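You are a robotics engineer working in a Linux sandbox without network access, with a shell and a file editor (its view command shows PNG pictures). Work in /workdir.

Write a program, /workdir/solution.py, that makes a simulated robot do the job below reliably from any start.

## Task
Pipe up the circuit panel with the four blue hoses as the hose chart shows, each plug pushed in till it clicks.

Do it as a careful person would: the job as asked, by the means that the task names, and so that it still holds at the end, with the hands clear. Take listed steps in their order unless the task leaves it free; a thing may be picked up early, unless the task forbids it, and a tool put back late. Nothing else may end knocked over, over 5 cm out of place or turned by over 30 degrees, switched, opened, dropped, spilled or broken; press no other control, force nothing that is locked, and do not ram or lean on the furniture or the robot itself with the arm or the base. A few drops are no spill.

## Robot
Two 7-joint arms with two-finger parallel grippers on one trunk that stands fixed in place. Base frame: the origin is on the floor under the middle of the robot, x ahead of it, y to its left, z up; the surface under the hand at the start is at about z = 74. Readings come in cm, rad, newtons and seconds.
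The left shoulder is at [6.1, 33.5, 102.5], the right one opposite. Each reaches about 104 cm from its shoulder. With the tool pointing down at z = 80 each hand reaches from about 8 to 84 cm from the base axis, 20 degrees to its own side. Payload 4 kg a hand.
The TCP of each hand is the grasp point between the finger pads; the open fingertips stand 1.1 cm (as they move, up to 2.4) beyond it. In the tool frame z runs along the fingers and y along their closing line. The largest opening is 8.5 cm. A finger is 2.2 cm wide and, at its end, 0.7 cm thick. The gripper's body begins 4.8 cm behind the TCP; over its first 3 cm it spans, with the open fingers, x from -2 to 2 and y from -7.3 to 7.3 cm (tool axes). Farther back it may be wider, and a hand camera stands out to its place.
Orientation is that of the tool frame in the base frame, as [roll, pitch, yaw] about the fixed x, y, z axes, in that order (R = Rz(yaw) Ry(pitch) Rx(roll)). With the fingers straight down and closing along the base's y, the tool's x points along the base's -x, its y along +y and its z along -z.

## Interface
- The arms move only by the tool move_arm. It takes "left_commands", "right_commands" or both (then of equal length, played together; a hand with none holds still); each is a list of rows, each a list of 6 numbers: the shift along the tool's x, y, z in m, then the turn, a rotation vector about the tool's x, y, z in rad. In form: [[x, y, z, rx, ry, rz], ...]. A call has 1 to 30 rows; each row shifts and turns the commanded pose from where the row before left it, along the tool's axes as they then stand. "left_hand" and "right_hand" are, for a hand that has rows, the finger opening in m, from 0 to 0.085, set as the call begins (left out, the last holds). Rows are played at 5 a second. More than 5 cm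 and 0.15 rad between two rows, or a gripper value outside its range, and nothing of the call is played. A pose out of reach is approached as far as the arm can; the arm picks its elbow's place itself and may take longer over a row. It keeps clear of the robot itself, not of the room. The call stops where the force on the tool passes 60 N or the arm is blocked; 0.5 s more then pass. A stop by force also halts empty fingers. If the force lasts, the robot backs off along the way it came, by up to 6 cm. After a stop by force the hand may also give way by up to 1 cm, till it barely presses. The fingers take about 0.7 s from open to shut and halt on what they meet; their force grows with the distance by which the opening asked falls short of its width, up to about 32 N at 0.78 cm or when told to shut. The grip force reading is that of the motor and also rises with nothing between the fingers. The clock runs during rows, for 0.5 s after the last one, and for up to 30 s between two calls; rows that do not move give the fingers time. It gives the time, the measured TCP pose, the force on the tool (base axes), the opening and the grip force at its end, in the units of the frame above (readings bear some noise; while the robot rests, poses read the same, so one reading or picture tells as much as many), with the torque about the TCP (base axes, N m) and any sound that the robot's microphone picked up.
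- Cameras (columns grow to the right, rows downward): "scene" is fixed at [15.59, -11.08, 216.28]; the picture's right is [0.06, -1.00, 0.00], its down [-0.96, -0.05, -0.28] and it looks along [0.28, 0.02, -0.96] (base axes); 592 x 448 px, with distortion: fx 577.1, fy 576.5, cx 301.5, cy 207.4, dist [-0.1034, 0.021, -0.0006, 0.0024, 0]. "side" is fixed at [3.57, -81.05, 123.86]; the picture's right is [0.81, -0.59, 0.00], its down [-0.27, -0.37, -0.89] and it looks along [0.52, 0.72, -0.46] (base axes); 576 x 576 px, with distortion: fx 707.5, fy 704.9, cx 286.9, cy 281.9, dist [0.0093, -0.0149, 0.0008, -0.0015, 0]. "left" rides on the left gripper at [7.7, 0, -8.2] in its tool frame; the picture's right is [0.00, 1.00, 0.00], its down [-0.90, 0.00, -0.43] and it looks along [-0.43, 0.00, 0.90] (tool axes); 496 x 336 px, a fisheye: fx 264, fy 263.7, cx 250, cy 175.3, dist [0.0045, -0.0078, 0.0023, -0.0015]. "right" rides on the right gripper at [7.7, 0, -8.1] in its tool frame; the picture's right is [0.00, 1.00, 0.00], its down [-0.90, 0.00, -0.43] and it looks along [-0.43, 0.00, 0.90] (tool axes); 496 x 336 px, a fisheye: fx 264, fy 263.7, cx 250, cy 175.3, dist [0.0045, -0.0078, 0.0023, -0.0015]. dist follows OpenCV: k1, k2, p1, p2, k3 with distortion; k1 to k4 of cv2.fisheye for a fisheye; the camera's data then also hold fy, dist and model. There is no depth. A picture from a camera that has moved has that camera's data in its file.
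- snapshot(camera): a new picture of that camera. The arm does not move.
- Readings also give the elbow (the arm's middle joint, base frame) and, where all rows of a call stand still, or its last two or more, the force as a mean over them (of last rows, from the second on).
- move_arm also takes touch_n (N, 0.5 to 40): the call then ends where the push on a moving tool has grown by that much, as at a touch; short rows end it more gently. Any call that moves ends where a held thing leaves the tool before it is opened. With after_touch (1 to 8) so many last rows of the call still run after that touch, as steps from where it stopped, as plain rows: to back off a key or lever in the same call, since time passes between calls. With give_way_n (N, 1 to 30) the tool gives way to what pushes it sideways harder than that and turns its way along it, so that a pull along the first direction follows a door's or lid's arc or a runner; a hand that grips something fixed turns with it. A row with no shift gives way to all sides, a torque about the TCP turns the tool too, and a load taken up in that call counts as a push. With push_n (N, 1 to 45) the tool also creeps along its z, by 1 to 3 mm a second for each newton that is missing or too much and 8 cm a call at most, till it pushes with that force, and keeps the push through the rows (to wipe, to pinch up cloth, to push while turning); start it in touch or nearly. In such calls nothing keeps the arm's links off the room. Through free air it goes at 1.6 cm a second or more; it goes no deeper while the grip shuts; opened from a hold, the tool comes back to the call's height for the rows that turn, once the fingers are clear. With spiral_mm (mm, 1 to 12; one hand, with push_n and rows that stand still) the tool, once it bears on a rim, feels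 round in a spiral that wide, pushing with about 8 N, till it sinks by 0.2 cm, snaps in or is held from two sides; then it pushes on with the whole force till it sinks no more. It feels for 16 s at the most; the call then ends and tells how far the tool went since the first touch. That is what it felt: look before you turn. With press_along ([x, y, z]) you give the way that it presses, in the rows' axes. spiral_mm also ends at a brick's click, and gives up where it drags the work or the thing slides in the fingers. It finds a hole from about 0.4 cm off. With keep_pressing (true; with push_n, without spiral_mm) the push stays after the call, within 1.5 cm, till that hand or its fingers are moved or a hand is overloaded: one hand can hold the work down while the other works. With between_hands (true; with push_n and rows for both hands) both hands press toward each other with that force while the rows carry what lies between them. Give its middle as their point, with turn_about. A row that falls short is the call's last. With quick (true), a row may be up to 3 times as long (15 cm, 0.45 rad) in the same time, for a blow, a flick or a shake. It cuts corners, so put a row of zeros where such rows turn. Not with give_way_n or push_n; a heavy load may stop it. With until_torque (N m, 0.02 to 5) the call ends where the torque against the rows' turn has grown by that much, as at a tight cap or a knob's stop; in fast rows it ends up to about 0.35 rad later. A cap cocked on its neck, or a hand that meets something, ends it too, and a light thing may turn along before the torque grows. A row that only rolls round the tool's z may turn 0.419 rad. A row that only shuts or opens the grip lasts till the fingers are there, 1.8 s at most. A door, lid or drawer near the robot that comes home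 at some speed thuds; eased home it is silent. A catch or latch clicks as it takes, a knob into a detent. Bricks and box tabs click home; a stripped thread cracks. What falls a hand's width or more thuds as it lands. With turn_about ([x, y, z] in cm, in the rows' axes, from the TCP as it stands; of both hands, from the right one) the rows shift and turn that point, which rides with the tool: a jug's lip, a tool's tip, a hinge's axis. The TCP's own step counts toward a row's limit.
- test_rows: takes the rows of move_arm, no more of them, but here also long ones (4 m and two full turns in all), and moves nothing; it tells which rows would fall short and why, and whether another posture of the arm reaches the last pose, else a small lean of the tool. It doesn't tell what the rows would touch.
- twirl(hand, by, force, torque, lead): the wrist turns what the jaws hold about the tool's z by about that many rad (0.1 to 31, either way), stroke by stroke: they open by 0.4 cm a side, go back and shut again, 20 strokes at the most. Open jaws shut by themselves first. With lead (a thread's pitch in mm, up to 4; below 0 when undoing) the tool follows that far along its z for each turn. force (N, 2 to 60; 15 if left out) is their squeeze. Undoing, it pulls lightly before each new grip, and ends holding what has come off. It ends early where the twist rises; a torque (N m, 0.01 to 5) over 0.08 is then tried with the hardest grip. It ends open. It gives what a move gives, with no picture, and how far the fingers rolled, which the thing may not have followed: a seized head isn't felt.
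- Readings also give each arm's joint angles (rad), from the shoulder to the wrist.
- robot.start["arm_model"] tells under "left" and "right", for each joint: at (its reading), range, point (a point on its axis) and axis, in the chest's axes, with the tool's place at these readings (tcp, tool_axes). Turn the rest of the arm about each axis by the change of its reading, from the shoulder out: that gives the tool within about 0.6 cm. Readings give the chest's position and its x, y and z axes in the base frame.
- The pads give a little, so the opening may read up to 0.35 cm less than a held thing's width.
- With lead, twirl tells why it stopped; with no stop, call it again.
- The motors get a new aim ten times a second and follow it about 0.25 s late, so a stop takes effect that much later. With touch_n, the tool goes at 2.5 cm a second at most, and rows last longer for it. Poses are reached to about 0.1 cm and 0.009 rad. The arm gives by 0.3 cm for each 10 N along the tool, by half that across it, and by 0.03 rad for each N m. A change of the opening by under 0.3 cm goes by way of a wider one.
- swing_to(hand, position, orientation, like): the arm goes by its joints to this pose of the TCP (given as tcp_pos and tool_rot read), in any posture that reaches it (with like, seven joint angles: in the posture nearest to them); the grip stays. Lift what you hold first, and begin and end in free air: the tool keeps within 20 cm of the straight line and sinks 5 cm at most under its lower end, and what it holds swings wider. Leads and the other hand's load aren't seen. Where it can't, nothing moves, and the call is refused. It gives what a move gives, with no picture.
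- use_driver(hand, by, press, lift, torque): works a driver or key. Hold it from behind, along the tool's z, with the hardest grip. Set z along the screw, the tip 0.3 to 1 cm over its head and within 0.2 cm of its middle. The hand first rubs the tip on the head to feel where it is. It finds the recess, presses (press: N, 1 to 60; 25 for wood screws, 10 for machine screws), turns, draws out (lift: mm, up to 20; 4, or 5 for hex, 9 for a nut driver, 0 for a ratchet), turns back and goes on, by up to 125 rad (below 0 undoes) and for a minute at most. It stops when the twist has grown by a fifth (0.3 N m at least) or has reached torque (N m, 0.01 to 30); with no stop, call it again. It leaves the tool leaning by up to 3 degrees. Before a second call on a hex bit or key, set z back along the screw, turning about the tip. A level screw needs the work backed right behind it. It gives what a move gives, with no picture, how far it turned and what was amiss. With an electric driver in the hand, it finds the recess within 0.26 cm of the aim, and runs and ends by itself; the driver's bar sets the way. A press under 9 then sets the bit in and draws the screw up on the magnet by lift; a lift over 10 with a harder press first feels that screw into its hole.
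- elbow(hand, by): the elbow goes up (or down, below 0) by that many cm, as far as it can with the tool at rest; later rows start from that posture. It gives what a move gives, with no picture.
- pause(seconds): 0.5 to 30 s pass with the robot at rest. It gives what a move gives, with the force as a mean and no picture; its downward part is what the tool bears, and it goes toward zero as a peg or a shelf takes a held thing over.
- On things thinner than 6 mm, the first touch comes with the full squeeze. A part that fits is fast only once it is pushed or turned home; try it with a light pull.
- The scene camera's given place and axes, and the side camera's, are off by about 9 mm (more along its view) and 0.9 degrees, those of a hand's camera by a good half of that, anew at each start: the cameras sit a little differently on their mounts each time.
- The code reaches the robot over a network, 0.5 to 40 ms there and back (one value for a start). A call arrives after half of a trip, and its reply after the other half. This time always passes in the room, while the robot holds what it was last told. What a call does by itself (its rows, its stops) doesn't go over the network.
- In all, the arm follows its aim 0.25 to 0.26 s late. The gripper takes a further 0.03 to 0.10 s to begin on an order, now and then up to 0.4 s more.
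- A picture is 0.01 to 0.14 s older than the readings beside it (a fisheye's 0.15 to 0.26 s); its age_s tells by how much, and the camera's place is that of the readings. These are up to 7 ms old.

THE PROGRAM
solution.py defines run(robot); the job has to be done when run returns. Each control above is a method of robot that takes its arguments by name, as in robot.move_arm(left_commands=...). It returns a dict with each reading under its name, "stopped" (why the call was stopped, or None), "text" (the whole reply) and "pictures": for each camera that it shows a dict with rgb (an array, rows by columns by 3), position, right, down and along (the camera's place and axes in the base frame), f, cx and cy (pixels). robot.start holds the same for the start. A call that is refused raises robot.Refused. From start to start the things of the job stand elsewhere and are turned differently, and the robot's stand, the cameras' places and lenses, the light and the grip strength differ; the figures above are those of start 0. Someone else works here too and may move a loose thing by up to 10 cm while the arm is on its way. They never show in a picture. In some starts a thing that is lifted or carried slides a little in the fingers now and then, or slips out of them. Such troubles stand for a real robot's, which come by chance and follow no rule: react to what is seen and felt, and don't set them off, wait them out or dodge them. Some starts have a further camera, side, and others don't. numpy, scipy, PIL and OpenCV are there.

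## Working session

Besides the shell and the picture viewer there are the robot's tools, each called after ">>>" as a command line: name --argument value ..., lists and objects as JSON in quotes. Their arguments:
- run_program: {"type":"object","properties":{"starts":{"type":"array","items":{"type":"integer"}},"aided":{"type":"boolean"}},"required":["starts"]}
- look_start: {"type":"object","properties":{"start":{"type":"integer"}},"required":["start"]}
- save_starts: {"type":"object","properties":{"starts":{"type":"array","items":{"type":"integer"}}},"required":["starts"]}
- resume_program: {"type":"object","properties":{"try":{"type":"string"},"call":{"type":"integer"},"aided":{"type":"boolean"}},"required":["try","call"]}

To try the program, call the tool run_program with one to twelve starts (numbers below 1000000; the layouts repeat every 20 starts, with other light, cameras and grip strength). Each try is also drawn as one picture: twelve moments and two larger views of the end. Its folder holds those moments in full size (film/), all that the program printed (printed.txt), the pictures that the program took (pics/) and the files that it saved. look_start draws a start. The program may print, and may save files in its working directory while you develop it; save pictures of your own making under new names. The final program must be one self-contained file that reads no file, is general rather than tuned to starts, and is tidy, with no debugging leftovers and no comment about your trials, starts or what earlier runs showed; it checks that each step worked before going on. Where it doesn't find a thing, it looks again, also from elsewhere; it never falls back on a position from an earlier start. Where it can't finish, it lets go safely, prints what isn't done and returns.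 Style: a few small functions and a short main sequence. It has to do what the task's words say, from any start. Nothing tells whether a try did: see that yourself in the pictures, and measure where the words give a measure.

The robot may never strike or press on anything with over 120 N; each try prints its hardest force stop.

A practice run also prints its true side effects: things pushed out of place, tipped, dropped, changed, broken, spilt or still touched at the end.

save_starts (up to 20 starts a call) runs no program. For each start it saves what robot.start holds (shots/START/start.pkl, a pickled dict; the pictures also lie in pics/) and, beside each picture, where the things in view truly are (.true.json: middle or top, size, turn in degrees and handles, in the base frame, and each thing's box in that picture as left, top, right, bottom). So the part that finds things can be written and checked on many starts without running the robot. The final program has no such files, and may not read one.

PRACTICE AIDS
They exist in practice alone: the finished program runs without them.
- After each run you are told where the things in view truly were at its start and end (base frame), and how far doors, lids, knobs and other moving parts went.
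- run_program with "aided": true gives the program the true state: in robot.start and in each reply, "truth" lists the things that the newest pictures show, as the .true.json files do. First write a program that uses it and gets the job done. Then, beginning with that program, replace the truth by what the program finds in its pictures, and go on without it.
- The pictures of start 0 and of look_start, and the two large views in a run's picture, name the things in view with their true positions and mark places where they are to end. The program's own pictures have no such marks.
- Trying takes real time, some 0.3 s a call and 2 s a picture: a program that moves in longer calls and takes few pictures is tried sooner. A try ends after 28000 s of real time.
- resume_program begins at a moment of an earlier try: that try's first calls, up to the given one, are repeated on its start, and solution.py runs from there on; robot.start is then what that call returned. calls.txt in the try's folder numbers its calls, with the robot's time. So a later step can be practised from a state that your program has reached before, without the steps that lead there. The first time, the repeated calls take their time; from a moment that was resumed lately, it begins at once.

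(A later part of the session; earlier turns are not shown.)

```bash
cd /workdir && ls && wc -l src/*.py && cat src/a_base.py src/b_panel.py
```

```text
dev
pics
runs
shots
solution.py
src
src_v1
src_v2
src_v3
start0
v
  285 src/a_base.py
   94 src/b_panel.py
   47 src/c_chart.py
  158 src/d_hoses.py
  213 src/e_plan.py
  255 src/f_act.py
  211 src/g_main.py
 1263 total
"""Pipes up the circuit panel as its hose chart shows.

The hand cameras measure the panel, read the chart and trace the hoses. For each pair of ports a hand lifts a hose
clear of the others, lays its lower end on a free spot and pushes the upper plug in until it clicks; then the other
plug follows. The table is looked over afresh before each step. Lengths are in cm, angles in degrees, joints in rad.
"""
import collections
import functools
import heapq
import itertools

import cv2
import numpy as np
from scipy.optimize import least_squares
from scipy.spatial.transform import Rotation

UP = np.array([0.0, 0.0, 1.0])
TABLE_Z = 74.0
SIDE = {"left": 1, "right": -1}
CAMERA_IN_TOOL = np.array([7.7, 0.0, -8.2])
MAST = (-5.0, 0.0)


class Trouble(Exception):
    """A step did not work out; the hand has to be freed and the step tried anew."""


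def check(good, trouble):
    if not good:
        raise Trouble(trouble)


# ---------------------------------------------------------------- geometry

def unit(v):
    return v / (np.linalg.norm(v, axis=-1, keepdims=True) + 1e-12)


def turn(axis, degrees):
    return Rotation.from_euler(axis, degrees, degrees=True).as_matrix()


def tool_axes(yaw, lean):
    """Fingers down, then leaned toward the camera's side and turned about the vertical."""
    return turn("z", yaw) @ np.diag([-1.0, 1.0, -1.0]) @ turn("y", lean)


def heading(degrees):
    return np.array([np.cos(np.radians(degrees)), np.sin(np.radians(degrees))])


def bearing(v):
    return np.degrees(np.arctan2(v[1], v[0]))


def wrapped(degrees):
    return (degrees + 180) % 360 - 180


def grid(*axes):
    return np.stack(np.meshgrid(*axes, indexing="ij"), -1)


def chroma(rgb, floor=8):
    """Redness and blueness against green, which hardly depend on the brightness."""
    log = np.log(rgb.astype(np.float32) + floor)
    return log[..., 0] - log[..., 1], log[..., 2] - log[..., 1]


class View:
    """One picture with its camera; `mount` is the correction of the camera's given place."""

    def __init__(self, picture, mount=None):
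        self.picture = picture
        self.rgb = picture["rgb"]
        self.clear = np.ones(self.rgb.shape[:2], np.float32)
        self.mount = np.zeros(6) if mount is None else mount
        u, _, vt = np.linalg.svd(np.array([picture[k] for k in ("right", "down", "along")], float).T)
        self.given = np.array(picture["position"], float), u @ vt

    def place(self, mount=None):
        mount = self.mount if mount is None else mount
        p, R = self.given
        return p + R @ mount[:3], R @ Rotation.from_rotvec(mount[3:]).as_matrix()

    def project(self, points, mount=None):
        p, R = self.place(mount)
        x, y, z = np.moveaxis((points - p) @ R, -1, 0)
        k = self.picture["dist"]
        if self.picture["model"] == "fisheye":
            r = np.hypot(x, y) + 1e-9
            angle = np.minimum(np.arctan2(r, z), 1.6)
            scale = angle * np.polyval([k[3], k[2], k[1], k[0], 1], angle ** 2) / r
            u, v = x * scale, y * scale
        else:
            x, y = (np.clip(c / np.maximum(z, 1e-3), -1.2, 1.2) for c in (x, y))
            r2 = x * x + y * y
            scale = np.polyval([k[4], k[1], k[0], 1], r2)
            u = x * scale + 2 * k[2] * x * y + k[3] * (r2 + 2 * x * x)
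            v = y * scale + 2 * k[3] * x * y + k[2] * (r2 + 2 * y * y)
        return np.stack([self.picture["f"] * u + self.picture["cx"], self.picture["fy"] * v + self.picture["cy"]], -1)

    def paint(self, image, points, value):
        """Fills the outline of the convex body with these points in a map of this picture."""
        cv2.fillConvexPoly(image, cv2.convexHull(np.rint(self.project(points)).astype(np.int32)), value)

    def maps(self):
        """For each pixel: how black it is, how much it looks like a hose, and whether the view is clear."""
        value = self.rgb.max(2).astype(np.float32)
        around = cv2.morphologyEx(cv2.GaussianBlur(value, (0, 0), 1.5), cv2.MORPH_CLOSE, np.ones((41, 41)))
        black = np.clip((0.76 - value / np.maximum(around, 0.7 * np.median(value))) / 0.46, 0, 1)
        red, blue = chroma(cv2.GaussianBlur(self.rgb, (0, 0), 0.7), 25)
        hose = cv2.morphologyEx(blue - red, cv2.MORPH_TOPHAT, np.ones((13, 13))) * np.clip((blue - red) / 0.2, 0, 1)
        hose = np.clip(hose / max(0.3, np.percentile(hose, 99.7)), 0, 1)
        return (np.dstack([black * (1 - hose), hose, np.ones_like(hose)]) * self.clear[..., None]).astype(np.float32)

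    def sample(self, image, points, outside=0.0):
        """The values of a map of this picture at points of the room."""
        uv = self.project(points).astype(np.float32).reshape(-1, 2)
        rows = np.resize(uv, (len(uv) // 1000 + 1, min(len(uv), 1000), 2))
        values = cv2.remap(image, rows[..., 0], rows[..., 1], cv2.INTER_LINEAR, borderValue=(outside,) * 4)
        return values.reshape(-1, *image.shape[2:])[:len(uv)].reshape(*points.shape[:-1], *image.shape[2:])


# ---------------------------------------------------------------- arms

class Chain:
    """The kinematics of one arm, for many sets of joint angles at once."""

    def __init__(self, start, name):
        model = start["arm_model"][name]
        origin, axes = np.array(start["chest position"]), np.array(start["chest axes"])
        self.at, self.range = np.array(model["at"]), np.array(model["range"])
        self.point, self.axis = np.array(model["point"]) @ axes + origin, unit(np.array(model["axis"]) @ axes)
        self.tcp, self.tool = np.array(model["tcp"]) @ axes + origin, (np.array(model["tool_axes"]) @ axes).T
        self.posts = np.array([MAST, self.point[1, :2] * [1, -0.9]])

    def forward(self, q):
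        """TCP, tool axes, and a point and the direction of each joint's axis."""
        R, t = np.tile(np.eye(3), (len(q), 1, 1)), np.zeros((len(q), 3))
        points, axes = [], []
        for point, axis, angle in zip(self.point, self.axis, (q - self.at).T):
            points.append(R @ point + t)
            axes.append(R @ axis)
            R = R @ Rotation.from_rotvec(angle[:, None] * axis).as_matrix()
            t = points[-1] - R @ point
        return R @ self.tcp + t, R @ self.tool, np.stack(points, 1), np.stack(axes, 1)

    def step(self, q, p, R, damping=1e-3):
        """The least joint motion toward a pose, and how far off the pose was."""
        tcp, tool, points, axes = self.forward(q)
        twist = Rotation.from_matrix(R @ tool.transpose(0, 2, 1)).as_rotvec()
        error = np.concatenate([(p - tcp) / 30, twist], 1)
        J = np.concatenate([np.cross(axes, tcp[:, None] - points) / 30, axes], 2)
        dq = (J @ np.linalg.solve(J.transpose(0, 2, 1) @ J + damping * np.eye(6), error[..., None]))[..., 0]
        return q + dq / np.maximum(1, np.abs(dq).max(1, keepdims=True) / 0.5), np.linalg.norm(error, axis=1)

    def margin(self, q):
        """How far the joints are from their stops, and the elbow from being stretched."""
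        return np.minimum(np.minimum(q - self.range[:, 0], self.range[:, 1] - q).min(-1), q[..., 3] - 0.25)

    def strain(self, q):
        """What speaks against postures: joints near their stops, a low or twisted elbow, links by the mast or the other arm."""
        joints, margin = self.forward(q)[2], self.margin(q)
        links = np.concatenate([np.linspace(joints[:, 1], joints[:, 3], 4), np.linspace(joints[:, 3], joints[:, 5], 4)])
        room = np.linalg.norm(links[:, :, None, :2] - self.posts, axis=-1).min((0, 2))
        strain = (5 * np.maximum(0.3 - margin, 0) + 0.08 * np.maximum(110 - joints[:, 3, 2], 0)
                  + 0.1 * np.maximum(21 - room, 0) + np.maximum(np.abs(q[:, 2]) - 1.7, 0) * np.maximum(3 - 4 * q[:, 1], 0))
        return np.where((margin > 0.08) & (joints[:, 3, 2] > 97) & (room > 14), strain, np.inf)

    def swing_cost(self, start, postures):
        """The worst strain on the way to each of these postures, and a little for the length of the way."""
        strains = self.strain(np.linspace(start, postures, 5)[2:].reshape(-1, 7)).reshape(3, -1)
        return strains.max(0) + 0.08 * np.abs(postures - start).max(1)

    def postures(self, p, R, near):
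        """Elbow-up postures that reach a pose, with the elbow in many places."""
        q = np.array([near] + [[0.5 * s, 0.7, s, 1.4, -0.5 * s, 1.4, roll]
                               for s in np.linspace(-1.8, 1.8, 13) for roll in (-2.2, 0, 2.2)])
        for _ in range(25):
            q, error = self.step(q, p, R)
        q = (q + np.pi) % (2 * np.pi) - np.pi
        found = []
        for posture in q[(error < 2e-3) & (self.margin(q) > 0.1) & (q[:, 1] > 0) & (q[:, 5] > 0.15)]:
            if all(np.abs(posture - other).max() > 0.2 for other in found):
                found.append(posture)
        return np.array(found).reshape(-1, 7)


def finger_boxes(width):
    """Boxes (low corner, high corner) in tool axes that hold the two fingers at an opening."""
    h = width / 2
    dz = np.sqrt(5.75 ** 2 - (h - 0.55) ** 2) - 5.72
    one = np.array([[(-1.1, h, dz - 1.35), (1.1, h + 0.8, dz + 2.38)], [(-1.35, h + 0.5, dz - 1.4), (1.35, h + 1.5, dz + 0.7)],
                    [(-1.95, h, dz - 3.4), (1.95, h + 3.2, dz - 1.3)], [(-1.95, 0, -5), (1.95, min(h + 4.6, 7.3), dz - 3.4)]])
    return np.concatenate([one, np.sort(one * [1, -1, 1], 1)])


def box_points(box, spacing):
    """Points on the faces of a box."""
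    points = grid(*[np.linspace(low, high, int((high - low) / spacing) + 2) for low, high in zip(*box)]).reshape(-1, 3)
    return points[((points == box[0]) | (points == box[1])).any(1)]


def between(poses, step, angle):
    """Positions and axes at even steps (cm, rad) from the first pose through the others."""
    pieces = [tuple(part[None] for part in poses[0])]
    for (p0, R0), (p1, R1) in zip(poses, poses[1:]):
        twist = Rotation.from_matrix(R0.T @ R1).as_rotvec()
        count = int(max(np.linalg.norm(p1 - p0) / step, np.linalg.norm(twist) / angle)) + 1
        shares = np.arange(1, count + 1)[:, None] / count
        pieces.append((p0 + shares * (p1 - p0), R0 @ Rotation.from_rotvec(shares * twist).as_matrix()))
    return tuple(np.concatenate(part) for part in zip(*pieces))


def rows_through(poses, step, angle):
    """Rows for move_arm that lead from the first pose through the others."""
    p, R = between(poses, step, angle)
    shifts = (np.diff(p, axis=0)[:, None] @ R[:-1])[:, 0] / 100
    return np.c_[shifts, Rotation.from_matrix(R[:-1].transpose(0, 2, 1) @ R[1:]).as_rotvec()].tolist()


class Hand:
    """One arm with its gripper and camera."""

    def __init__(self, robot, name):
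        self.robot, self.name, self.side = robot, name, SIDE[name]
        self.chain = Chain(robot.start, name)
        self.mount = np.zeros(6)
        self.reply = robot.start
        self.heard = []
        self.load = None  # while it holds a hose: the grip, and where the hose's other end is

    def read(self, what):
        return np.array(self.reply[f"{self.name}_{what}"], float)

    def pose(self):
        return self.read("tcp_pos"), Rotation.from_euler("xyz", self.read("tool_rot")).as_matrix()

    def note(self, reply):
        """Keeps a reply; returns whether the motion ran to its end."""
        self.reply = reply
        self.heard += [line for line in reply["text"].splitlines() if line.startswith("heard")]
        return not reply["stopped"] and "out of reach" not in reply["text"]

    def play(self, rows, width=None, **options):
        if width is not None:
            options[f"{self.name}_hand"] = width / 100
        return all(self.note(self.robot.move_arm(**{f"{self.name}_commands": rows[i:i + 30]}, **options))
                   for i in range(0, len(rows), 30))

    def go(self, *poses, step=3, rest=0, **options):
        return self.play(rows_through([self.pose(), *poses], step, 0.14) + [[0] * 6] * rest, **options)

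    def rest(self, rows=1, **options):
        self.play([[0] * 6] * rows, **options)

    def pause(self, seconds):
        self.note(self.robot.pause(seconds=seconds))

    def can_go(self, poses):
        rows = rows_through([self.pose(), *poses], 100, 3)
        try:
            return "every row is in reach" in self.robot.test_rows(**{f"{self.name}_commands": rows})["text"]
        except self.robot.Refused:
            return False

    def swing(self, posture, in_stages=True):
        """Goes to a posture by the joints, high over the table also in two stages; returns whether it got there."""
        p, R = (x[0] for x in self.chain.forward(posture[None])[:2])
        try:
            return self.note(self.robot.swing_to(hand=self.name, position=p.tolist(), like=posture.tolist(),
                                                 orientation=Rotation.from_matrix(R).as_euler("xyz").tolist()))
        except self.robot.Refused:
            halfway = (self.read("joint angles") + posture) / 2
            high = self.chain.forward(halfway[None])[0][0, 2] > TABLE_Z + 43
            return in_stages and high and self.swing(halfway, False) and self.swing(posture, False)

    def look(self):
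        view = View(self.robot.snapshot(camera=self.name)["pictures"][self.name], self.mount)
        p, R = self.pose()
        for box in finger_boxes(float(self.read("width"))):
            view.paint(view.clear, p + box_points(box, 1.0) @ R.T, 0)
        return view


# ---------------------------------------------------------------- the panel
# Panel axes: origin on the table under port A, x toward the chart, y toward the gauge.

PORTS = {"AIR": (10.7, 15.3, 6.65), "REAR": (11.0, 3.3, 7.25), "FRONT": (11.0, -9.7, 7.25), "G": (0.2, 15.3, 5.85),
         "P": (0, 5, 6.25), "A": (0, 0, 6.25), "B": (0, -5, 6.25), "IN": (0, -13, 5.65), "OUT": (0, -19, 5.65)}
PARTS = {"plate": (5.1, -1.2, 11.2, 22.0, 1.25), "air": (10.7, 15.3, 2.2, 2.8, 4.85), "valve": (0, 0, 2.0, 7.5, 4.45),
         "throttle": (0, -16, 1.8, 5.0, 3.85), "coil": (0, 8.7, 1.5, 1.2, 4.1), "gauge": (0.2, 17, 1.8, 3.2, 4.1),
         "rear": (11, 3.3, 1.6, 1.6, 5.45), "front": (11, -9.7, 1.6, 1.6, 5.45), "barrel": (11, -3.2, 1.2, 5, 4.8),
         "rod": (11, -15, 0.4, 4, 3.9), "knob": (11, -19.3, 0.9, 1.2, 4.4)}  # middle, half sizes, height


def block_colours(rgb):
    """Maps of what is red, blue and yellow."""
    red, blue = chroma(rgb)
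    return np.stack([(red > 0.5) & (blue > -0.45), (blue > 0.22) & (red < -0.25),
                     (blue < -0.42) & (red > -0.05) & (red < 0.45)], -1).astype(np.float32)


def panel_roughly(views):
    """(x, y, z, yaw) of the panel from its three coloured blocks, or None."""
    floor = grid(np.arange(15, 75, 0.5), np.arange(-50, 50, 0.5), [TABLE_Z + 4.4])[:, :, 0]
    colours = np.max([view.sample(block_colours(view.rgb), floor) for view in views], 0)
    around = grid(*[np.arange(-48, 49) * 0.5] * 2)
    best, found = 0.35, None
    for yaw in range(-30, 31, 2):
        local, score = around @ turn("z", yaw)[:2, :2], 0
        for k, part in enumerate(("air", "valve", "throttle")):
            beyond = (np.abs(local - PARTS[part][:2]) - PARTS[part][2:4]).max(-1)
            inside, rim = beyond < 0, (beyond >= 0) & (beyond < 2)
            kernel = inside / inside.sum() - rim / rim.sum()
            score = score + cv2.filter2D(colours[..., k], -1, kernel, borderType=cv2.BORDER_CONSTANT) / 3
        if score.max() > best:
            best, found = score.max(), np.r_[floor.reshape(-1, 3)[score.argmax(), :2], TABLE_Z, yaw]
    return found


def on_panel(panel, points):
    return np.asarray(points, float) @ turn("z", panel[3]).T + panel[:3]


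def part_points(panel, name):
    x, y, half_x, half_y, top = PARTS[name]
    return on_panel(panel, box_points([(x - half_x, y - half_y, 1.25), (x + half_x, y + half_y, top)], 1.0))


def ground(panel, points, margin=0.0):
    """The height of the table or the panel under points, with the panel's parts widened by a margin."""
    local = (points - panel[:3]) @ turn("z", panel[3])
    height = np.zeros(points.shape[:-1])
    for x, y, half_x, half_y, top in [*PARTS.values(), *[(x, y, 0.75, 0.75, z) for x, y, z in PORTS.values()]]:
        inside = (np.abs(local[..., 0] - x) < half_x + margin) & (np.abs(local[..., 1] - y) < half_y + margin)
        height = np.maximum(height, inside * top)
    return panel[2] + height


def sight_bore(view, port, reach):
    """The pixel of the dark bore in its bright ring within reach of a port's place, or None."""
    ticks = np.arange(-round(reach / 0.04) - 14, round(reach / 0.04) + 15) * 0.04
    patch = view.sample(view.rgb.mean(2, dtype=np.float32), port + grid(ticks, ticks, [0])[:, :, 0])
    radius = np.linalg.norm(grid(*[np.arange(-14, 15) * 0.04] * 2), axis=-1)
    ring = np.clip((radius - 0.32) / 0.25 + 0.5, 0, 1).astype(np.float32)
    scores = cv2.matchTemplate(patch, ring, cv2.TM_CCOEFF_NORMED, mask=(radius < 0.56).astype(np.float32))
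    scores = np.where(np.abs(scores) <= 1, scores, 0)
    i, j = np.unravel_index(scores[2:-2, 2:-2].argmax(), (len(scores) - 4,) * 2)
    near = scores[i:i + 5, j:j + 5]
    if near[2, 2] < max(0.85, near.max()):
        return None
    spot = np.average(grid(np.arange(i, i + 5), np.arange(j, j + 5)), (0, 1), np.maximum(near - near.max() + 0.04, 0))
    return view.project(port + np.r_[(spot - len(scores) // 2) * 0.04, 0])


def fit_panel(panel, views, mounts):
    """Fits the panel's place and the cameras' mounts (in place) to the bores that the views show.

    Returns the panel and, for each mount, the number of bores that agree with it."""
    owner = [next(k for k, mount in enumerate(mounts) if view.mount is mount) for view in views]
    for reach, scale in ((1.8, 3.0), (0.7, 2.0), (0.5, 1.5)):
        sights = [(k, view, i, sight_bore(view, port, reach)) for k, view in zip(owner, views)
                  for i, port in enumerate(on_panel(panel, list(PORTS.values())))]
        sights = [sight for sight in sights if sight[3] is not None]

        def misfit(x):
            ports, trial = on_panel(x[:4], list(PORTS.values())), x[4:].reshape(-1, 6)
            return np.concatenate([(trial * [0.1, 0.1, 0.1, 6, 6, 6]).ravel()]
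                                  + [view.project(ports[i], trial[k]) - uv for k, view, i, uv in sights])

        fit = least_squares(misfit, np.concatenate([panel, *mounts]), loss="cauchy", f_scale=scale, x_scale="jac")
        panel = fit.x[:4]
        for mount, value in zip(mounts, fit.x[4:].reshape(-1, 6)):
            mount[:] = value
    good = np.abs(fit.fun[6 * len(mounts):]).reshape(-1, 2).max(1) < 2.5
    return panel, np.bincount([sight[0] for sight, ok in zip(sights, good) if ok], minlength=len(mounts))
```

```bash
cd /workdir && cat src/f_act.py src/g_main.py
```

```text
# ---------------------------------------------------------------- looking

def swing_to_any(hand, poses):
    """Swings to the handiest of these poses; False if none is in reach."""
    now = hand.read("joint angles")
    postures = np.concatenate([hand.chain.postures(p, R, now) for p, R in poses])
    costs = hand.chain.swing_cost(now, postures) + 0.3 * np.abs(postures - now).max(1) + 0.15 * np.abs(postures[:, 2])
    return any(hand.swing(postures[k]) for k in np.argsort(costs)[:3] if costs[k] < np.inf)


def park(hand):
    place = np.array([22, 58 * hand.side, 112])
    return swing_to_any(hand, [(place, tool_axes(55 * hand.side + yaw, 0)) for yaw in (0, 90, 180, 270)])


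def look_from(hand, panel, eye, target, yaws=(0, 180)):
    """A picture of a target from as near to a place as the arm gets (both in panel axes, y toward the hand's side)."""
    eye, target = on_panel(panel, np.array([eye, target]) * [1, hand.side, 1])
    for share in (0, 0.15, 0.3, 0.5, 0.8):
        place = eye + share * (np.array([42, 25 * hand.side, 110]) - eye)
        aim = Rotation.align_vectors(target - place, -UP)[0].as_matrix()
        axes = [aim @ tool_axes(yaw * hand.side, 13) for yaw in yaws]
        if swing_to_any(hand, [(place - R @ CAMERA_IN_TOOL, R) for R in axes]):
            return hand.look()
    raise Trouble(f"the {hand.name} arm finds no place to look from")


# plug: None if only the hose is seen; port: where the hose's other plug is seated, or None; hose: a number for both its ends
LooseEnd = collections.namedtuple("LooseEnd", "plug course port hose")


class Job:
    """What is known of the panel, the chart, the hoses and the work done."""

    def __init__(self, robot):
        self.robot, self.hands = robot, [Hand(robot, name) for name in SIDE]
        self.panel, self.chart, self.pairs = None, None, []
        self.seated, self.tried = set(), []
        self.views, self.ends, self.loops = [], [], []
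        self.focus = None  # where the next loose plug is expected

    def free_ports(self):
        return set(sum(self.pairs, ())) - self.seated

    def partner(self, port):
        return next(b for pair in self.pairs for a, b in (pair, pair[::-1]) if a == port)

    def near_hand(self):
        return self.hands[int(0.7 * self.focus[1] + 0.3 * self.panel[1] < 0)]

    def make_room_for(self, hand):
        for other in self.hands:
            if other is not hand and other.pose()[0][1] * other.side < 56:
                park(other)

    def scene(self):
        return View(self.robot.snapshot(camera="scene")["pictures"]["scene"])

    def find_panel(self):
        self.panel = panel_roughly([View(self.robot.start["pictures"][name]) for name in ("scene", *SIDE)])
        for hand in self.hands:
            if self.panel is None:
                park(hand)
                self.panel = panel_roughly([self.scene(), hand.look()])
        check(self.panel is not None, "the panel is not to be seen")

    def measure_panel(self, hand):
        """Looks at the ports from all round; that gives their places and how the hand's camera sits."""
        self.make_room_for(hand)
        for height in (27, 22, 32):
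            hand.mount[:] = 0
            self.views += [look_from(hand, self.panel, (x, y, height), (5, 0.4 * y, 5), [yaw])
                           for x, y, yaw in ((4, 26, 0), (3, 0, 0), (5, -12, 60), (-8, 3, 120), (10, 10, 180))]
            mounts = [other.mount for other in self.hands if other is hand or other.mount.any()]
            self.panel, bores = fit_panel(self.panel, self.views, mounts)
            trace("panel", self.panel, bores, hand.mount)  #D
            if bores.min() >= 20:
                return
        raise Trouble("the ports are not seen well enough")

    def chart_views(self, hand):
        for eye in ((-2, 5, 32), (4, -8, 30), (4, 18, 30)):
            yield look_from(hand, self.panel, eye, (32, 0, 14))
        park(hand)
        yield self.scene()

    def read_chart(self, hand):
        for view in self.chart_views(hand):
            self.chart = find_chart(view, self.panel)
            self.pairs = [] if self.chart is None else charted_pairs(view, self.chart)
            trace("chart", self.chart, self.pairs)  #D
            if self.pairs:
                return
        raise Trouble("the chart cannot be read")

    def survey(self):
        """Looks toward the focus from three places and makes out the empty ports, the loose ends and the finished loops."""
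        hand = self.near_hand()
        self.make_room_for(hand)
        hand.rest(width=8.5)
        along = np.array([0, 0.7 * (self.focus[1] - self.panel[1]) * hand.side, 0])
        self.views = [look_from(hand, self.panel, along + eye, along + (2, 0, 0)) for eye in ((0, -14, 40), (-12, 6, 40), (9, 12, 36))]
        self.seated = {port for port in self.seated
                       if all(sight_bore(view, on_panel(self.panel, PORTS[port]), 0.2) is None for view in self.views)}
        evidence = [(view, hose_evidence(view, self.panel)) for view in self.views]
        self.loops = [join_halves(*(follow_hose(evidence, self.panel, seat(self.panel, port)) for port in pair))[1]
                      for pair in self.pairs if self.seated >= set(pair)]
        self.ends = list(self.loose_ends(evidence))
        trace("survey", hand.name, len(self.seated), *[f"{'?' * (end.plug is None)}{np.round((end.course[0, :2] if end.plug is None else end.plug[[0, 1, 3, 4]]) - [*self.panel[:2], 0, 0][:2 + 2 * (end.plug is not None)]).astype(int).tolist()}{end.port or end.hose}" for end in self.ends], keep=dict(ends=[tuple(e) for e in self.ends], loops=self.loops, panel=self.panel, chart=self.chart, pairs=self.pairs, focus=self.focus, seated=set(self.seated), tried=list(self.tried), mounts={h.name: h.mount.copy() for h in self.hands}))  #D

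    def loose_ends(self, evidence):
        plugs = [plug for plug in find_plugs(self.views, self.panel)
                 if all(np.linalg.norm((plug - seat(self.panel, port))[:3] * [1, 1, 0.5]) > 1.6 for port in self.seated)]
        ports = [None] * len(plugs) + [port for port in sorted(self.seated) if self.partner(port) not in self.seated]
        anchors = [seat(self.panel, port) for port in ports if port]
        partners = pair_off(evidence, self.panel, plugs, anchors, self.focus[:2])
        for i, (plug, port) in enumerate(zip(plugs + anchors, ports)):
            j, course = partners.get(i) or (i, whole_course(evidence, self.panel, plug))
            if port is None:
                yield LooseEnd(plug, course, ports[j], min(i, j))
            elif i == j:
                yield LooseEnd(None, course[::-1], port, i)

    def obstacles(self, end=None, plugs=()):
        """What is in the way, with these plugs besides; of a loose end's own hose only the far half counts."""
        plugs = [*plugs, *(seat(self.panel, port) for port in self.seated),
                 *(other.plug for other in self.ends if other is not end and other.plug is not None)]
        courses = {other.hose: other.course for other in self.ends} | ({end.hose: end.course[HALF_STEPS:]} if end else {})
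        return Obstacles(self.panel, self.chart, plugs, [*courses.values(), *self.loops], self.tried)

    def anchor(self, end):
        """The place that a loose end's hose leads to."""
        return seat(self.panel, end.port) if end.port else end.course[HALF_STEPS]


# ---------------------------------------------------------------- handling a plug

def holds_plug(hand):
    return 1.0 < hand.read("width") < 1.45


def begin(job, moves):
    """Swings to the start of the best move that its arm accepts as a whole, and returns this move."""
    for move in moves:
        job.make_room_for(move.hand)
        job.tried.append(move.goal if move.plug is None else move.plug)
        if move.hand.swing(move.posture) and move.hand.can_go(poses_of(move)[0]):
            return move
        trace("not accepted", move.hand.name, move.posture)  #D
    raise Trouble("no arm gets there")


def take(job, move, end):
    """Checks the plug of a loose end from close by and grips it, gently at first; or grips its hose."""
    hand, place, by_plug = move.hand, move.plug, move.plug is end.plug
    check(hand.go(approach_path(move.grip, place)[1], step=4.5, width=OPENING, rest=1), "the way to the plug is barred")
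    if by_plug:
        view = hand.look()
        place, _ = fit_plug([view, *job.views], job.panel, place, 0.15)
        trace("check", place - move.plug, plug_likeness([view], place[None])[0], keep=dict(plug=place))  #D
        check(plug_likeness([view], place[None])[0] > 0.5, "the plug is no longer where it was")
    pose = move.grip.pose(place)
    if hand.go(backed(pose, 0, 1.8), step=2.5, rest=1, touch_n=10):
        hand.go(pose, step=0.45, touch_n=8)
    trace("down", hand.pose()[0] - pose[0], hand.read("ft_force"))  #D
    check(hand.pose()[0][2] < pose[0][2] + 0.35, "something lies under the fingers")
    for width in (1.2, 0.5 if by_plug else 0.1):
        hand.rest(width=width)
        trace("width", hand.read("width"), hand.read("grip_force"))  #D
        check(hand.read("width") < 1.45, "the fingers meet more than the plug")
    check(holds_plug(hand) if by_plug else 0.17 < hand.read("width") < 0.7, "the fingers missed")
    hand.load = move.grip, job.anchor(end)
    job.ends = [other for other in job.ends if other.hose != end.hose]


def carry(hand, path):
    check(hand.go(*path, rest=1) and holds_plug(hand), "the plug was lost or caught on the way")


def true_grip(hand, grip):
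    """How the plug really sits in the fingers, from the rims of its collar and its body; as taken if the hose hides them."""
    view, (p, R) = hand.look(), hand.pose()
    trials = grid(np.arange(-1, 1, 0.025), np.radians(np.arange(-20, 35))).reshape(-1, 2, 1, 1)
    across = np.array([0.0, 1.0, 0.0])
    normal = np.cross(grip.tip_way, across)
    middle, tilt = grip.middle + trials[:, 0] * normal, trials[:, 1]
    way, out = np.cos(tilt) * grip.tip_way + np.sin(tilt) * normal, np.cos(tilt) * normal - np.sin(tilt) * grip.tip_way
    angles = np.radians([-40, -30, -15, 15, 30, 40])[:, None]
    arc = np.cos(angles) * out + np.sin(angles) * across
    red, blue = chroma(view.rgb, 25)
    collar, black = np.clip((blue - red) / 0.6, 0, 1), View(view.picture).maps[..., 0]

    def mean(image, along, radius, gap=0.0):
        return view.sample(image, p + (middle + along * way + radius * arc + gap * out) @ R.T).mean(1)

    score = (mean(collar, -1.45, 0.52, -0.1) - mean(collar, -1.45, 0.52, 0.1)
             + mean(black, 1.3, 0.53, -0.1) - mean(black, 1.3, 0.53, 0.1) + mean(black, 0, 0.6)) / 3
    score -= trials[:, :, 0, 0] ** 2 @ [0.15, 0.4]
    offset, tilt = np.average(trials[:, :, 0, 0], 0, np.maximum(score - score.max() + 0.04, 0))
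    trace("held", offset, np.degrees(tilt), score.max(), hand.read("width"))  #D
    return Grip(grip.slant - np.degrees(tilt), grip.middle + offset * normal) if score.max() > 0.53 else grip


def wipe_port(hand, pose):
    """Strokes outward with the plug's tip just over a port, to push aside a hose that lies on it."""
    p, R = backed(pose, 0, 1.2)
    hand.go((p, R), step=0.5, touch_n=3)
    for yaw in (0, 180, 90, 270):
        hand.go((p + np.r_[1.8 * heading(yaw), 0], R), (p, R), step=0.5, touch_n=4)


def plug_in(job, move, port):
    """Sets the held plug straight over its port, feels for the bore, pushes until it clicks, and lets go."""
    hand, grip = move.hand, move.grip
    job.tried.append(move.goal)
    for attempt in range(3):
        carry(hand, [backed(grip.pose(move.goal), 0, 3.7)])
        grip = true_grip(hand, move.grip)
        pose = grip.pose(move.goal)
        check(job.obstacles().fits(grip, move.goal) and hand.can_go([backed(pose, 0, 3), pose]), "the plug has turned too far")
        check(hand.go(backed(pose, 0, 3), backed(pose, 0, 1.6), step=0.7, rest=1, touch_n=10), "the way to the port is barred")
        if attempt:
            wipe_port(hand, pose)
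        hand.heard.clear()
        began = hand.reply["time_s"]  #D
        hand.rest(2, push_n=20, spiral_mm=6, press_along=grip.tip_way.tolist())
        trace("pushed", hand.pose()[0] - pose[0], hand.heard, round(hand.reply["time_s"] - began, 1))  #D
        if any("snap" in sound for sound in hand.heard):
            job.seated.add(port)
            return let_go(hand, 6)
        hand.go(backed(hand.pose(), 0, 2), step=0.7)
    raise Trouble("the plug does not click")


def let_go(hand, back=0):
    hand.rest(width=OPENING)
    hand.load = None
    hand.go(*leaving_path(hand.pose(), back), step=2.5)


def lower_and_let_go(hand):
    hand.go(backed(hand.pose(), 0, TABLE_Z + 3 - hand.pose()[0][2]), step=0.5, touch_n=4)
    let_go(hand)


def put_down(move):
    """Follows a move's path and sets the load down at its goal; if it is held up, it is set down where it is."""
    hand, pose = move.hand, move.grip.pose(move.goal)
    if hand.go(*move.path, backed(pose, 0, 1.5), touch_n=7):
        hand.go(pose, step=0.45, touch_n=5)
        let_go(hand)
    else:
        lower_and_let_go(hand)


# ---------------------------------------------------------------- choosing the next move

EASY = 3.0  # the most that may speak against taking a plug as it lies


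def easy_grips(obstacles, plug):
    """The slanted grips, with their costs, that take a plug without trouble."""
    costs = [] if plug is None or plug[4] else [(grip, obstacles.cost(grip, plug)) for grip in SLANTED]
    return [(grip, cost) for grip, cost in costs if cost < EASY]


def plan_lifting(hand, obstacles, plug, course, count=5):
    """Moves that take a plug and lift its whole hose off the table."""
    centre = obstacles.panel[:2]
    middle = np.clip(course.mean(0)[:2], centre - (4, 42), centre + (12, 42))
    outward = 0.03 * abs(middle[1] - centre[1])
    moves = [Move(cost + outward + 0.05 * abs(shift), hand, grip, plug, lifting_path(grip, plug, middle + (shift, 0)))
             for grip, cost in easy_grips(obstacles, plug) for shift in (0, 6, -6)]
    return best_moves(obstacles, moves, count)


def plan_second_plug(job, obstacles, plug, first, count=5):
    """Moves that plug in the second end of a hose that is seated in the first port; the loop is to lie off the free ports."""
    anchor, second = seat(job.panel, first), job.partner(first)
    across = heading(bearing(seat(job.panel, second) - anchor) + 90)
    away = across * np.sign(sum(across @ (anchor - seat(job.panel, port))[:2] for port in job.free_ports() - {first, second}))
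    moves = [Move(take_cost + cost, hand, grip, plug, carry_path(grip, plug, goal, anchor), goal)
             for grip, take_cost in easy_grips(obstacles, plug)
             for goal, cost in seats_and_costs(obstacles, grip, second, away) for hand in job.hands]
    return best_moves(obstacles, moves, count)


def judge_spots(spots, plan):
    """The first few spots, each with the cost of the move that `plan` finds from there added, the best first."""
    judged = [(cost + min([move.cost for move in plan(spot)] + [10]), spot) for cost, spot in spots[:5]]
    return sorted(judged, key=lambda spot: spot[0])


def plan_laying(job, hand, grip, pair):
    """Moves that lay a hanging hose from a free spot to one port of a pair, each with that port and that spot."""
    obstacles, options = job.obstacles(), []
    for port in pair:
        anchor = seat(job.panel, port)
        later = job.obstacles(plugs=[anchor])
        spots = [(cost, spot) for cost, spot in free_spots(later, anchor, (22, 25, 28, 31), 4) if (spot[1] - job.panel[1]) * hand.side > 0]
        for cost, spot in judge_spots(spots, lambda spot: plan_second_plug(job, later, spot, port, 1))[:2]:
            moves = [Move(cost + more + abs(twist) / 60, hand, grip, None, laying_path(grip, spot, goal, twist), goal)
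                     for goal, more in seats_and_costs(obstacles, grip, port, heading(spot[3])) for twist in (0, 60, -60, 120, -120)]
            options += [(move, port, spot) for move in best_moves(obstacles, moves, 3)]
            trace("laying", port, spot - [*job.panel[:3], 0, 0], cost, [(round(float(m.cost), 1), int(m.goal[3])) for m, _, s in options if s is spot])  #D
    return sorted(options, key=lambda option: option[0].cost)[:8]


def plan_lay_out(job, end):
    """Moves that pick an awkward end up by its plug or its hose and lay it where it is easy to take."""
    obstacles, anchor = job.obstacles(end), job.anchor(end)
    if end.port:
        spots = judge_spots(free_spots(obstacles, anchor, (22, 26, 29), 2),
                            lambda spot: plan_second_plug(job, obstacles, spot, end.port, 1))
    else:
        spots = judge_spots(free_spots(obstacles, anchor, (12, 18, 24), 2)[::3],
                            lambda spot: plan_lifting(job.near_hand(), obstacles, spot, end.course, 1))
    moves, with_plug = [], job.obstacles(end, [] if end.plug is None else [end.plug])
    for (handle, distance), grip in itertools.product(handles(job.panel, end.plug, end.course), UPRIGHT):
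        take_cost = with_plug.cost(grip, handle) + 0.2 * distance + 1 if distance else obstacles.cost(grip, handle)
        for cost, spot in spots[:3] if take_cost < np.inf else []:
            outward = np.r_[spot[:2] - anchor[:2], 0, 0, 0]
            spare = HOSE_LENGTH - distance - 6 - np.linalg.norm(outward) if end.port else 0
            over, goal = (spot - max(back, -spare) * unit(outward) for back in (0, min(distance, 5)))
            path = carry_path(grip, handle, over, anchor) + [backed(grip.pose(over), 0, 4 + min(distance, 8))]
            moves += [Move(take_cost + cost + obstacles.cost(grip, goal), hand, grip, handle, path, goal) for hand in job.hands]
    return best_moves(obstacles, moves)


def plan_putting_back(job, hand):
    """Moves that lay the plug that a hand holds on a free spot, or else stand it there on its tip."""
    (grip, anchor), obstacles = hand.load, job.obstacles()
    start = grip.place(*hand.pose())
    moves = [Move(cost + more, hand, grip, None, carry_path(grip, start, goal, anchor), goal)
             for cost, spot in free_spots(obstacles, anchor, (16, 22, 28), 2)
             for goal, more in ((spot, 0), (np.r_[spot[:3] + 1.2 * UP, start[3], -45], 3))]
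    return best_moves(obstacles, moves, swing=False)


# ---------------------------------------------------------------- the steps of the job

def end_of(move, ends):
    """The loose end that a move takes."""
    return min(ends, key=lambda end: -1 if end.plug is move.plug else
               np.linalg.norm(end.course[:HALF_STEPS] - move.plug[:3], axis=1).min())


def plug_first_end(job, pair, ends, lifts):
    """Lifts a free hose, lays its lower end ready on the table and plugs the upper one in."""
    lift = begin(job, lifts)
    hand = lift.hand
    trace("lift", lift.cost, lift.plug - [*job.panel[:3], 0, 0], lift.grip.slant)  #D
    take(job, lift, end_of(lift, ends))
    carry(hand, lift.path)
    options = plan_laying(job, hand, lift.grip, pair)
    lay = begin(job, [move for move, _, _ in options])
    _, port, job.focus = next(option for option in options if option[0] is lay)
    trace("lay", port, job.focus - [*job.panel[:3], 0, 0], lay.cost, lay.goal[3], "top", round(lay.grip.place(*lay.path[0])[3] % 360), lay.posture)  #D
    hand.load = lay.grip, job.focus
    hand.pause(5)  # till the hose hangs still
    carry(hand, lay.path[1:])
    plug_in(job, lay, port)


def plug_second_end(job, end, moves):
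    move = begin(job, moves)
    trace("second", move.hand.name, move.cost, move.goal[3], move.grip.slant, move.posture)  #D
    take(job, move, end)
    carry(move.hand, move.path)
    plug_in(job, move, job.partner(end.port))


def lay_out(job, ends):
    move = begin(job, best_of(plan_lay_out(job, end) for end in ends))
    end = end_of(move, ends)
    trace("lay out", move.hand.name, move.cost, move.plug - [*job.panel[:3], 0, 0], move.goal - [*job.panel[:3], 0, 0], move.plug is end.plug)  #D
    take(job, move, end)
    job.focus = move.goal
    job.tried.append(move.goal)
    put_down(move)


def free_hand(job, hand):
    """Lays down what the hand still holds, and brings it up from the table."""
    if hand.load and holds_plug(hand):
        move = next((move for move in plan_putting_back(job, hand) if hand.can_go(poses_of(move)[0])), None)
        trace("put back", None if move is None else move.goal - [*job.panel[:3], 0, 0])  #D
        if move:
            put_down(move)
        else:
            lower_and_let_go(hand)
    elif hand.pose()[0][2] < CARRY_Z + 5:
        let_go(hand)
    elif not hand.load:
        return
    hand.load, job.focus = None, hand.pose()[0]


def advance(job, pair, attempt):
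    """Does the next step toward joining a pair of ports, or turns the focus to where a hose may be."""
    if job.seated & set(pair):
        ends = [end for end in job.ends if end.port in pair]
    else:
        ends = [end for end in job.ends if end.port is None and abs(end.plug[1] - job.focus[1]) < 32]
    if not ends:
        job.focus = on_panel(job.panel, (0, 31 * (attempt % 3 - 1), 0))
    elif ends[0].plug is None and np.linalg.norm(ends[0].course[0, :2] - job.focus[:2]) > 10:
        job.focus = ends[0].course[0]
    elif ends[0].port and (moves := plan_second_plug(job, job.obstacles(ends[0]), ends[0].plug, ends[0].port)):
        plug_second_end(job, ends[0], moves)
    elif not ends[0].port and (moves := best_of(plan_lifting(job.near_hand(), job.obstacles(end), end.plug, end.course) for end in ends)):
        plug_first_end(job, pair, ends, moves)
    else:
        lay_out(job, ends)


def connect(job, pair, side):
    """Joins a pair of ports with a hose from one side of the panel, looking afresh before each step."""
    job.focus = on_panel(job.panel, (0, 31 * side, 0))
    for attempt in range(15):
        if job.seated >= set(pair):
            return
        try:
            job.survey()
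            advance(job, pair, attempt)
        except (Trouble, job.robot.Refused) as trouble:
            trace("TROUBLE", trouble)  #D
            for hand in job.hands:
                free_hand(job, hand)


def connect_all(job):
    """Joins the pairs of each side, the inner one first, and goes over them again if a last look shows an empty port."""
    outer_right, inner_right, inner_left, outer_left = sorted(job.pairs, key=lambda pair: sum(PORTS[port][1] for port in pair))
    for _ in range(2):
        for pair, side in ((inner_right, -1), (outer_right, -1), (inner_left, 1), (outer_left, 1)):
            connect(job, pair, side)
        job.focus = job.panel
        job.survey()
        if not job.free_ports():
            return


def report(job):
    for pair in job.pairs:
        empty = [port for port in pair if port not in job.seated]
        print(" to ".join(pair), f"is NOT done: no plug in {' and '.join(empty)}." if empty else "is done.")
    if not job.pairs:
        print("No hose is plugged in.")


def run(robot):
    job = Job(robot)
    try:
        job.find_panel()
        for hand in job.hands:
            job.measure_panel(hand)
        job.read_chart(job.hands[1])
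        connect_all(job)
    except Trouble as trouble:
        print(f"Stopped: {trouble}.")
    for hand in job.hands:
        park(hand)
    report(job)
```

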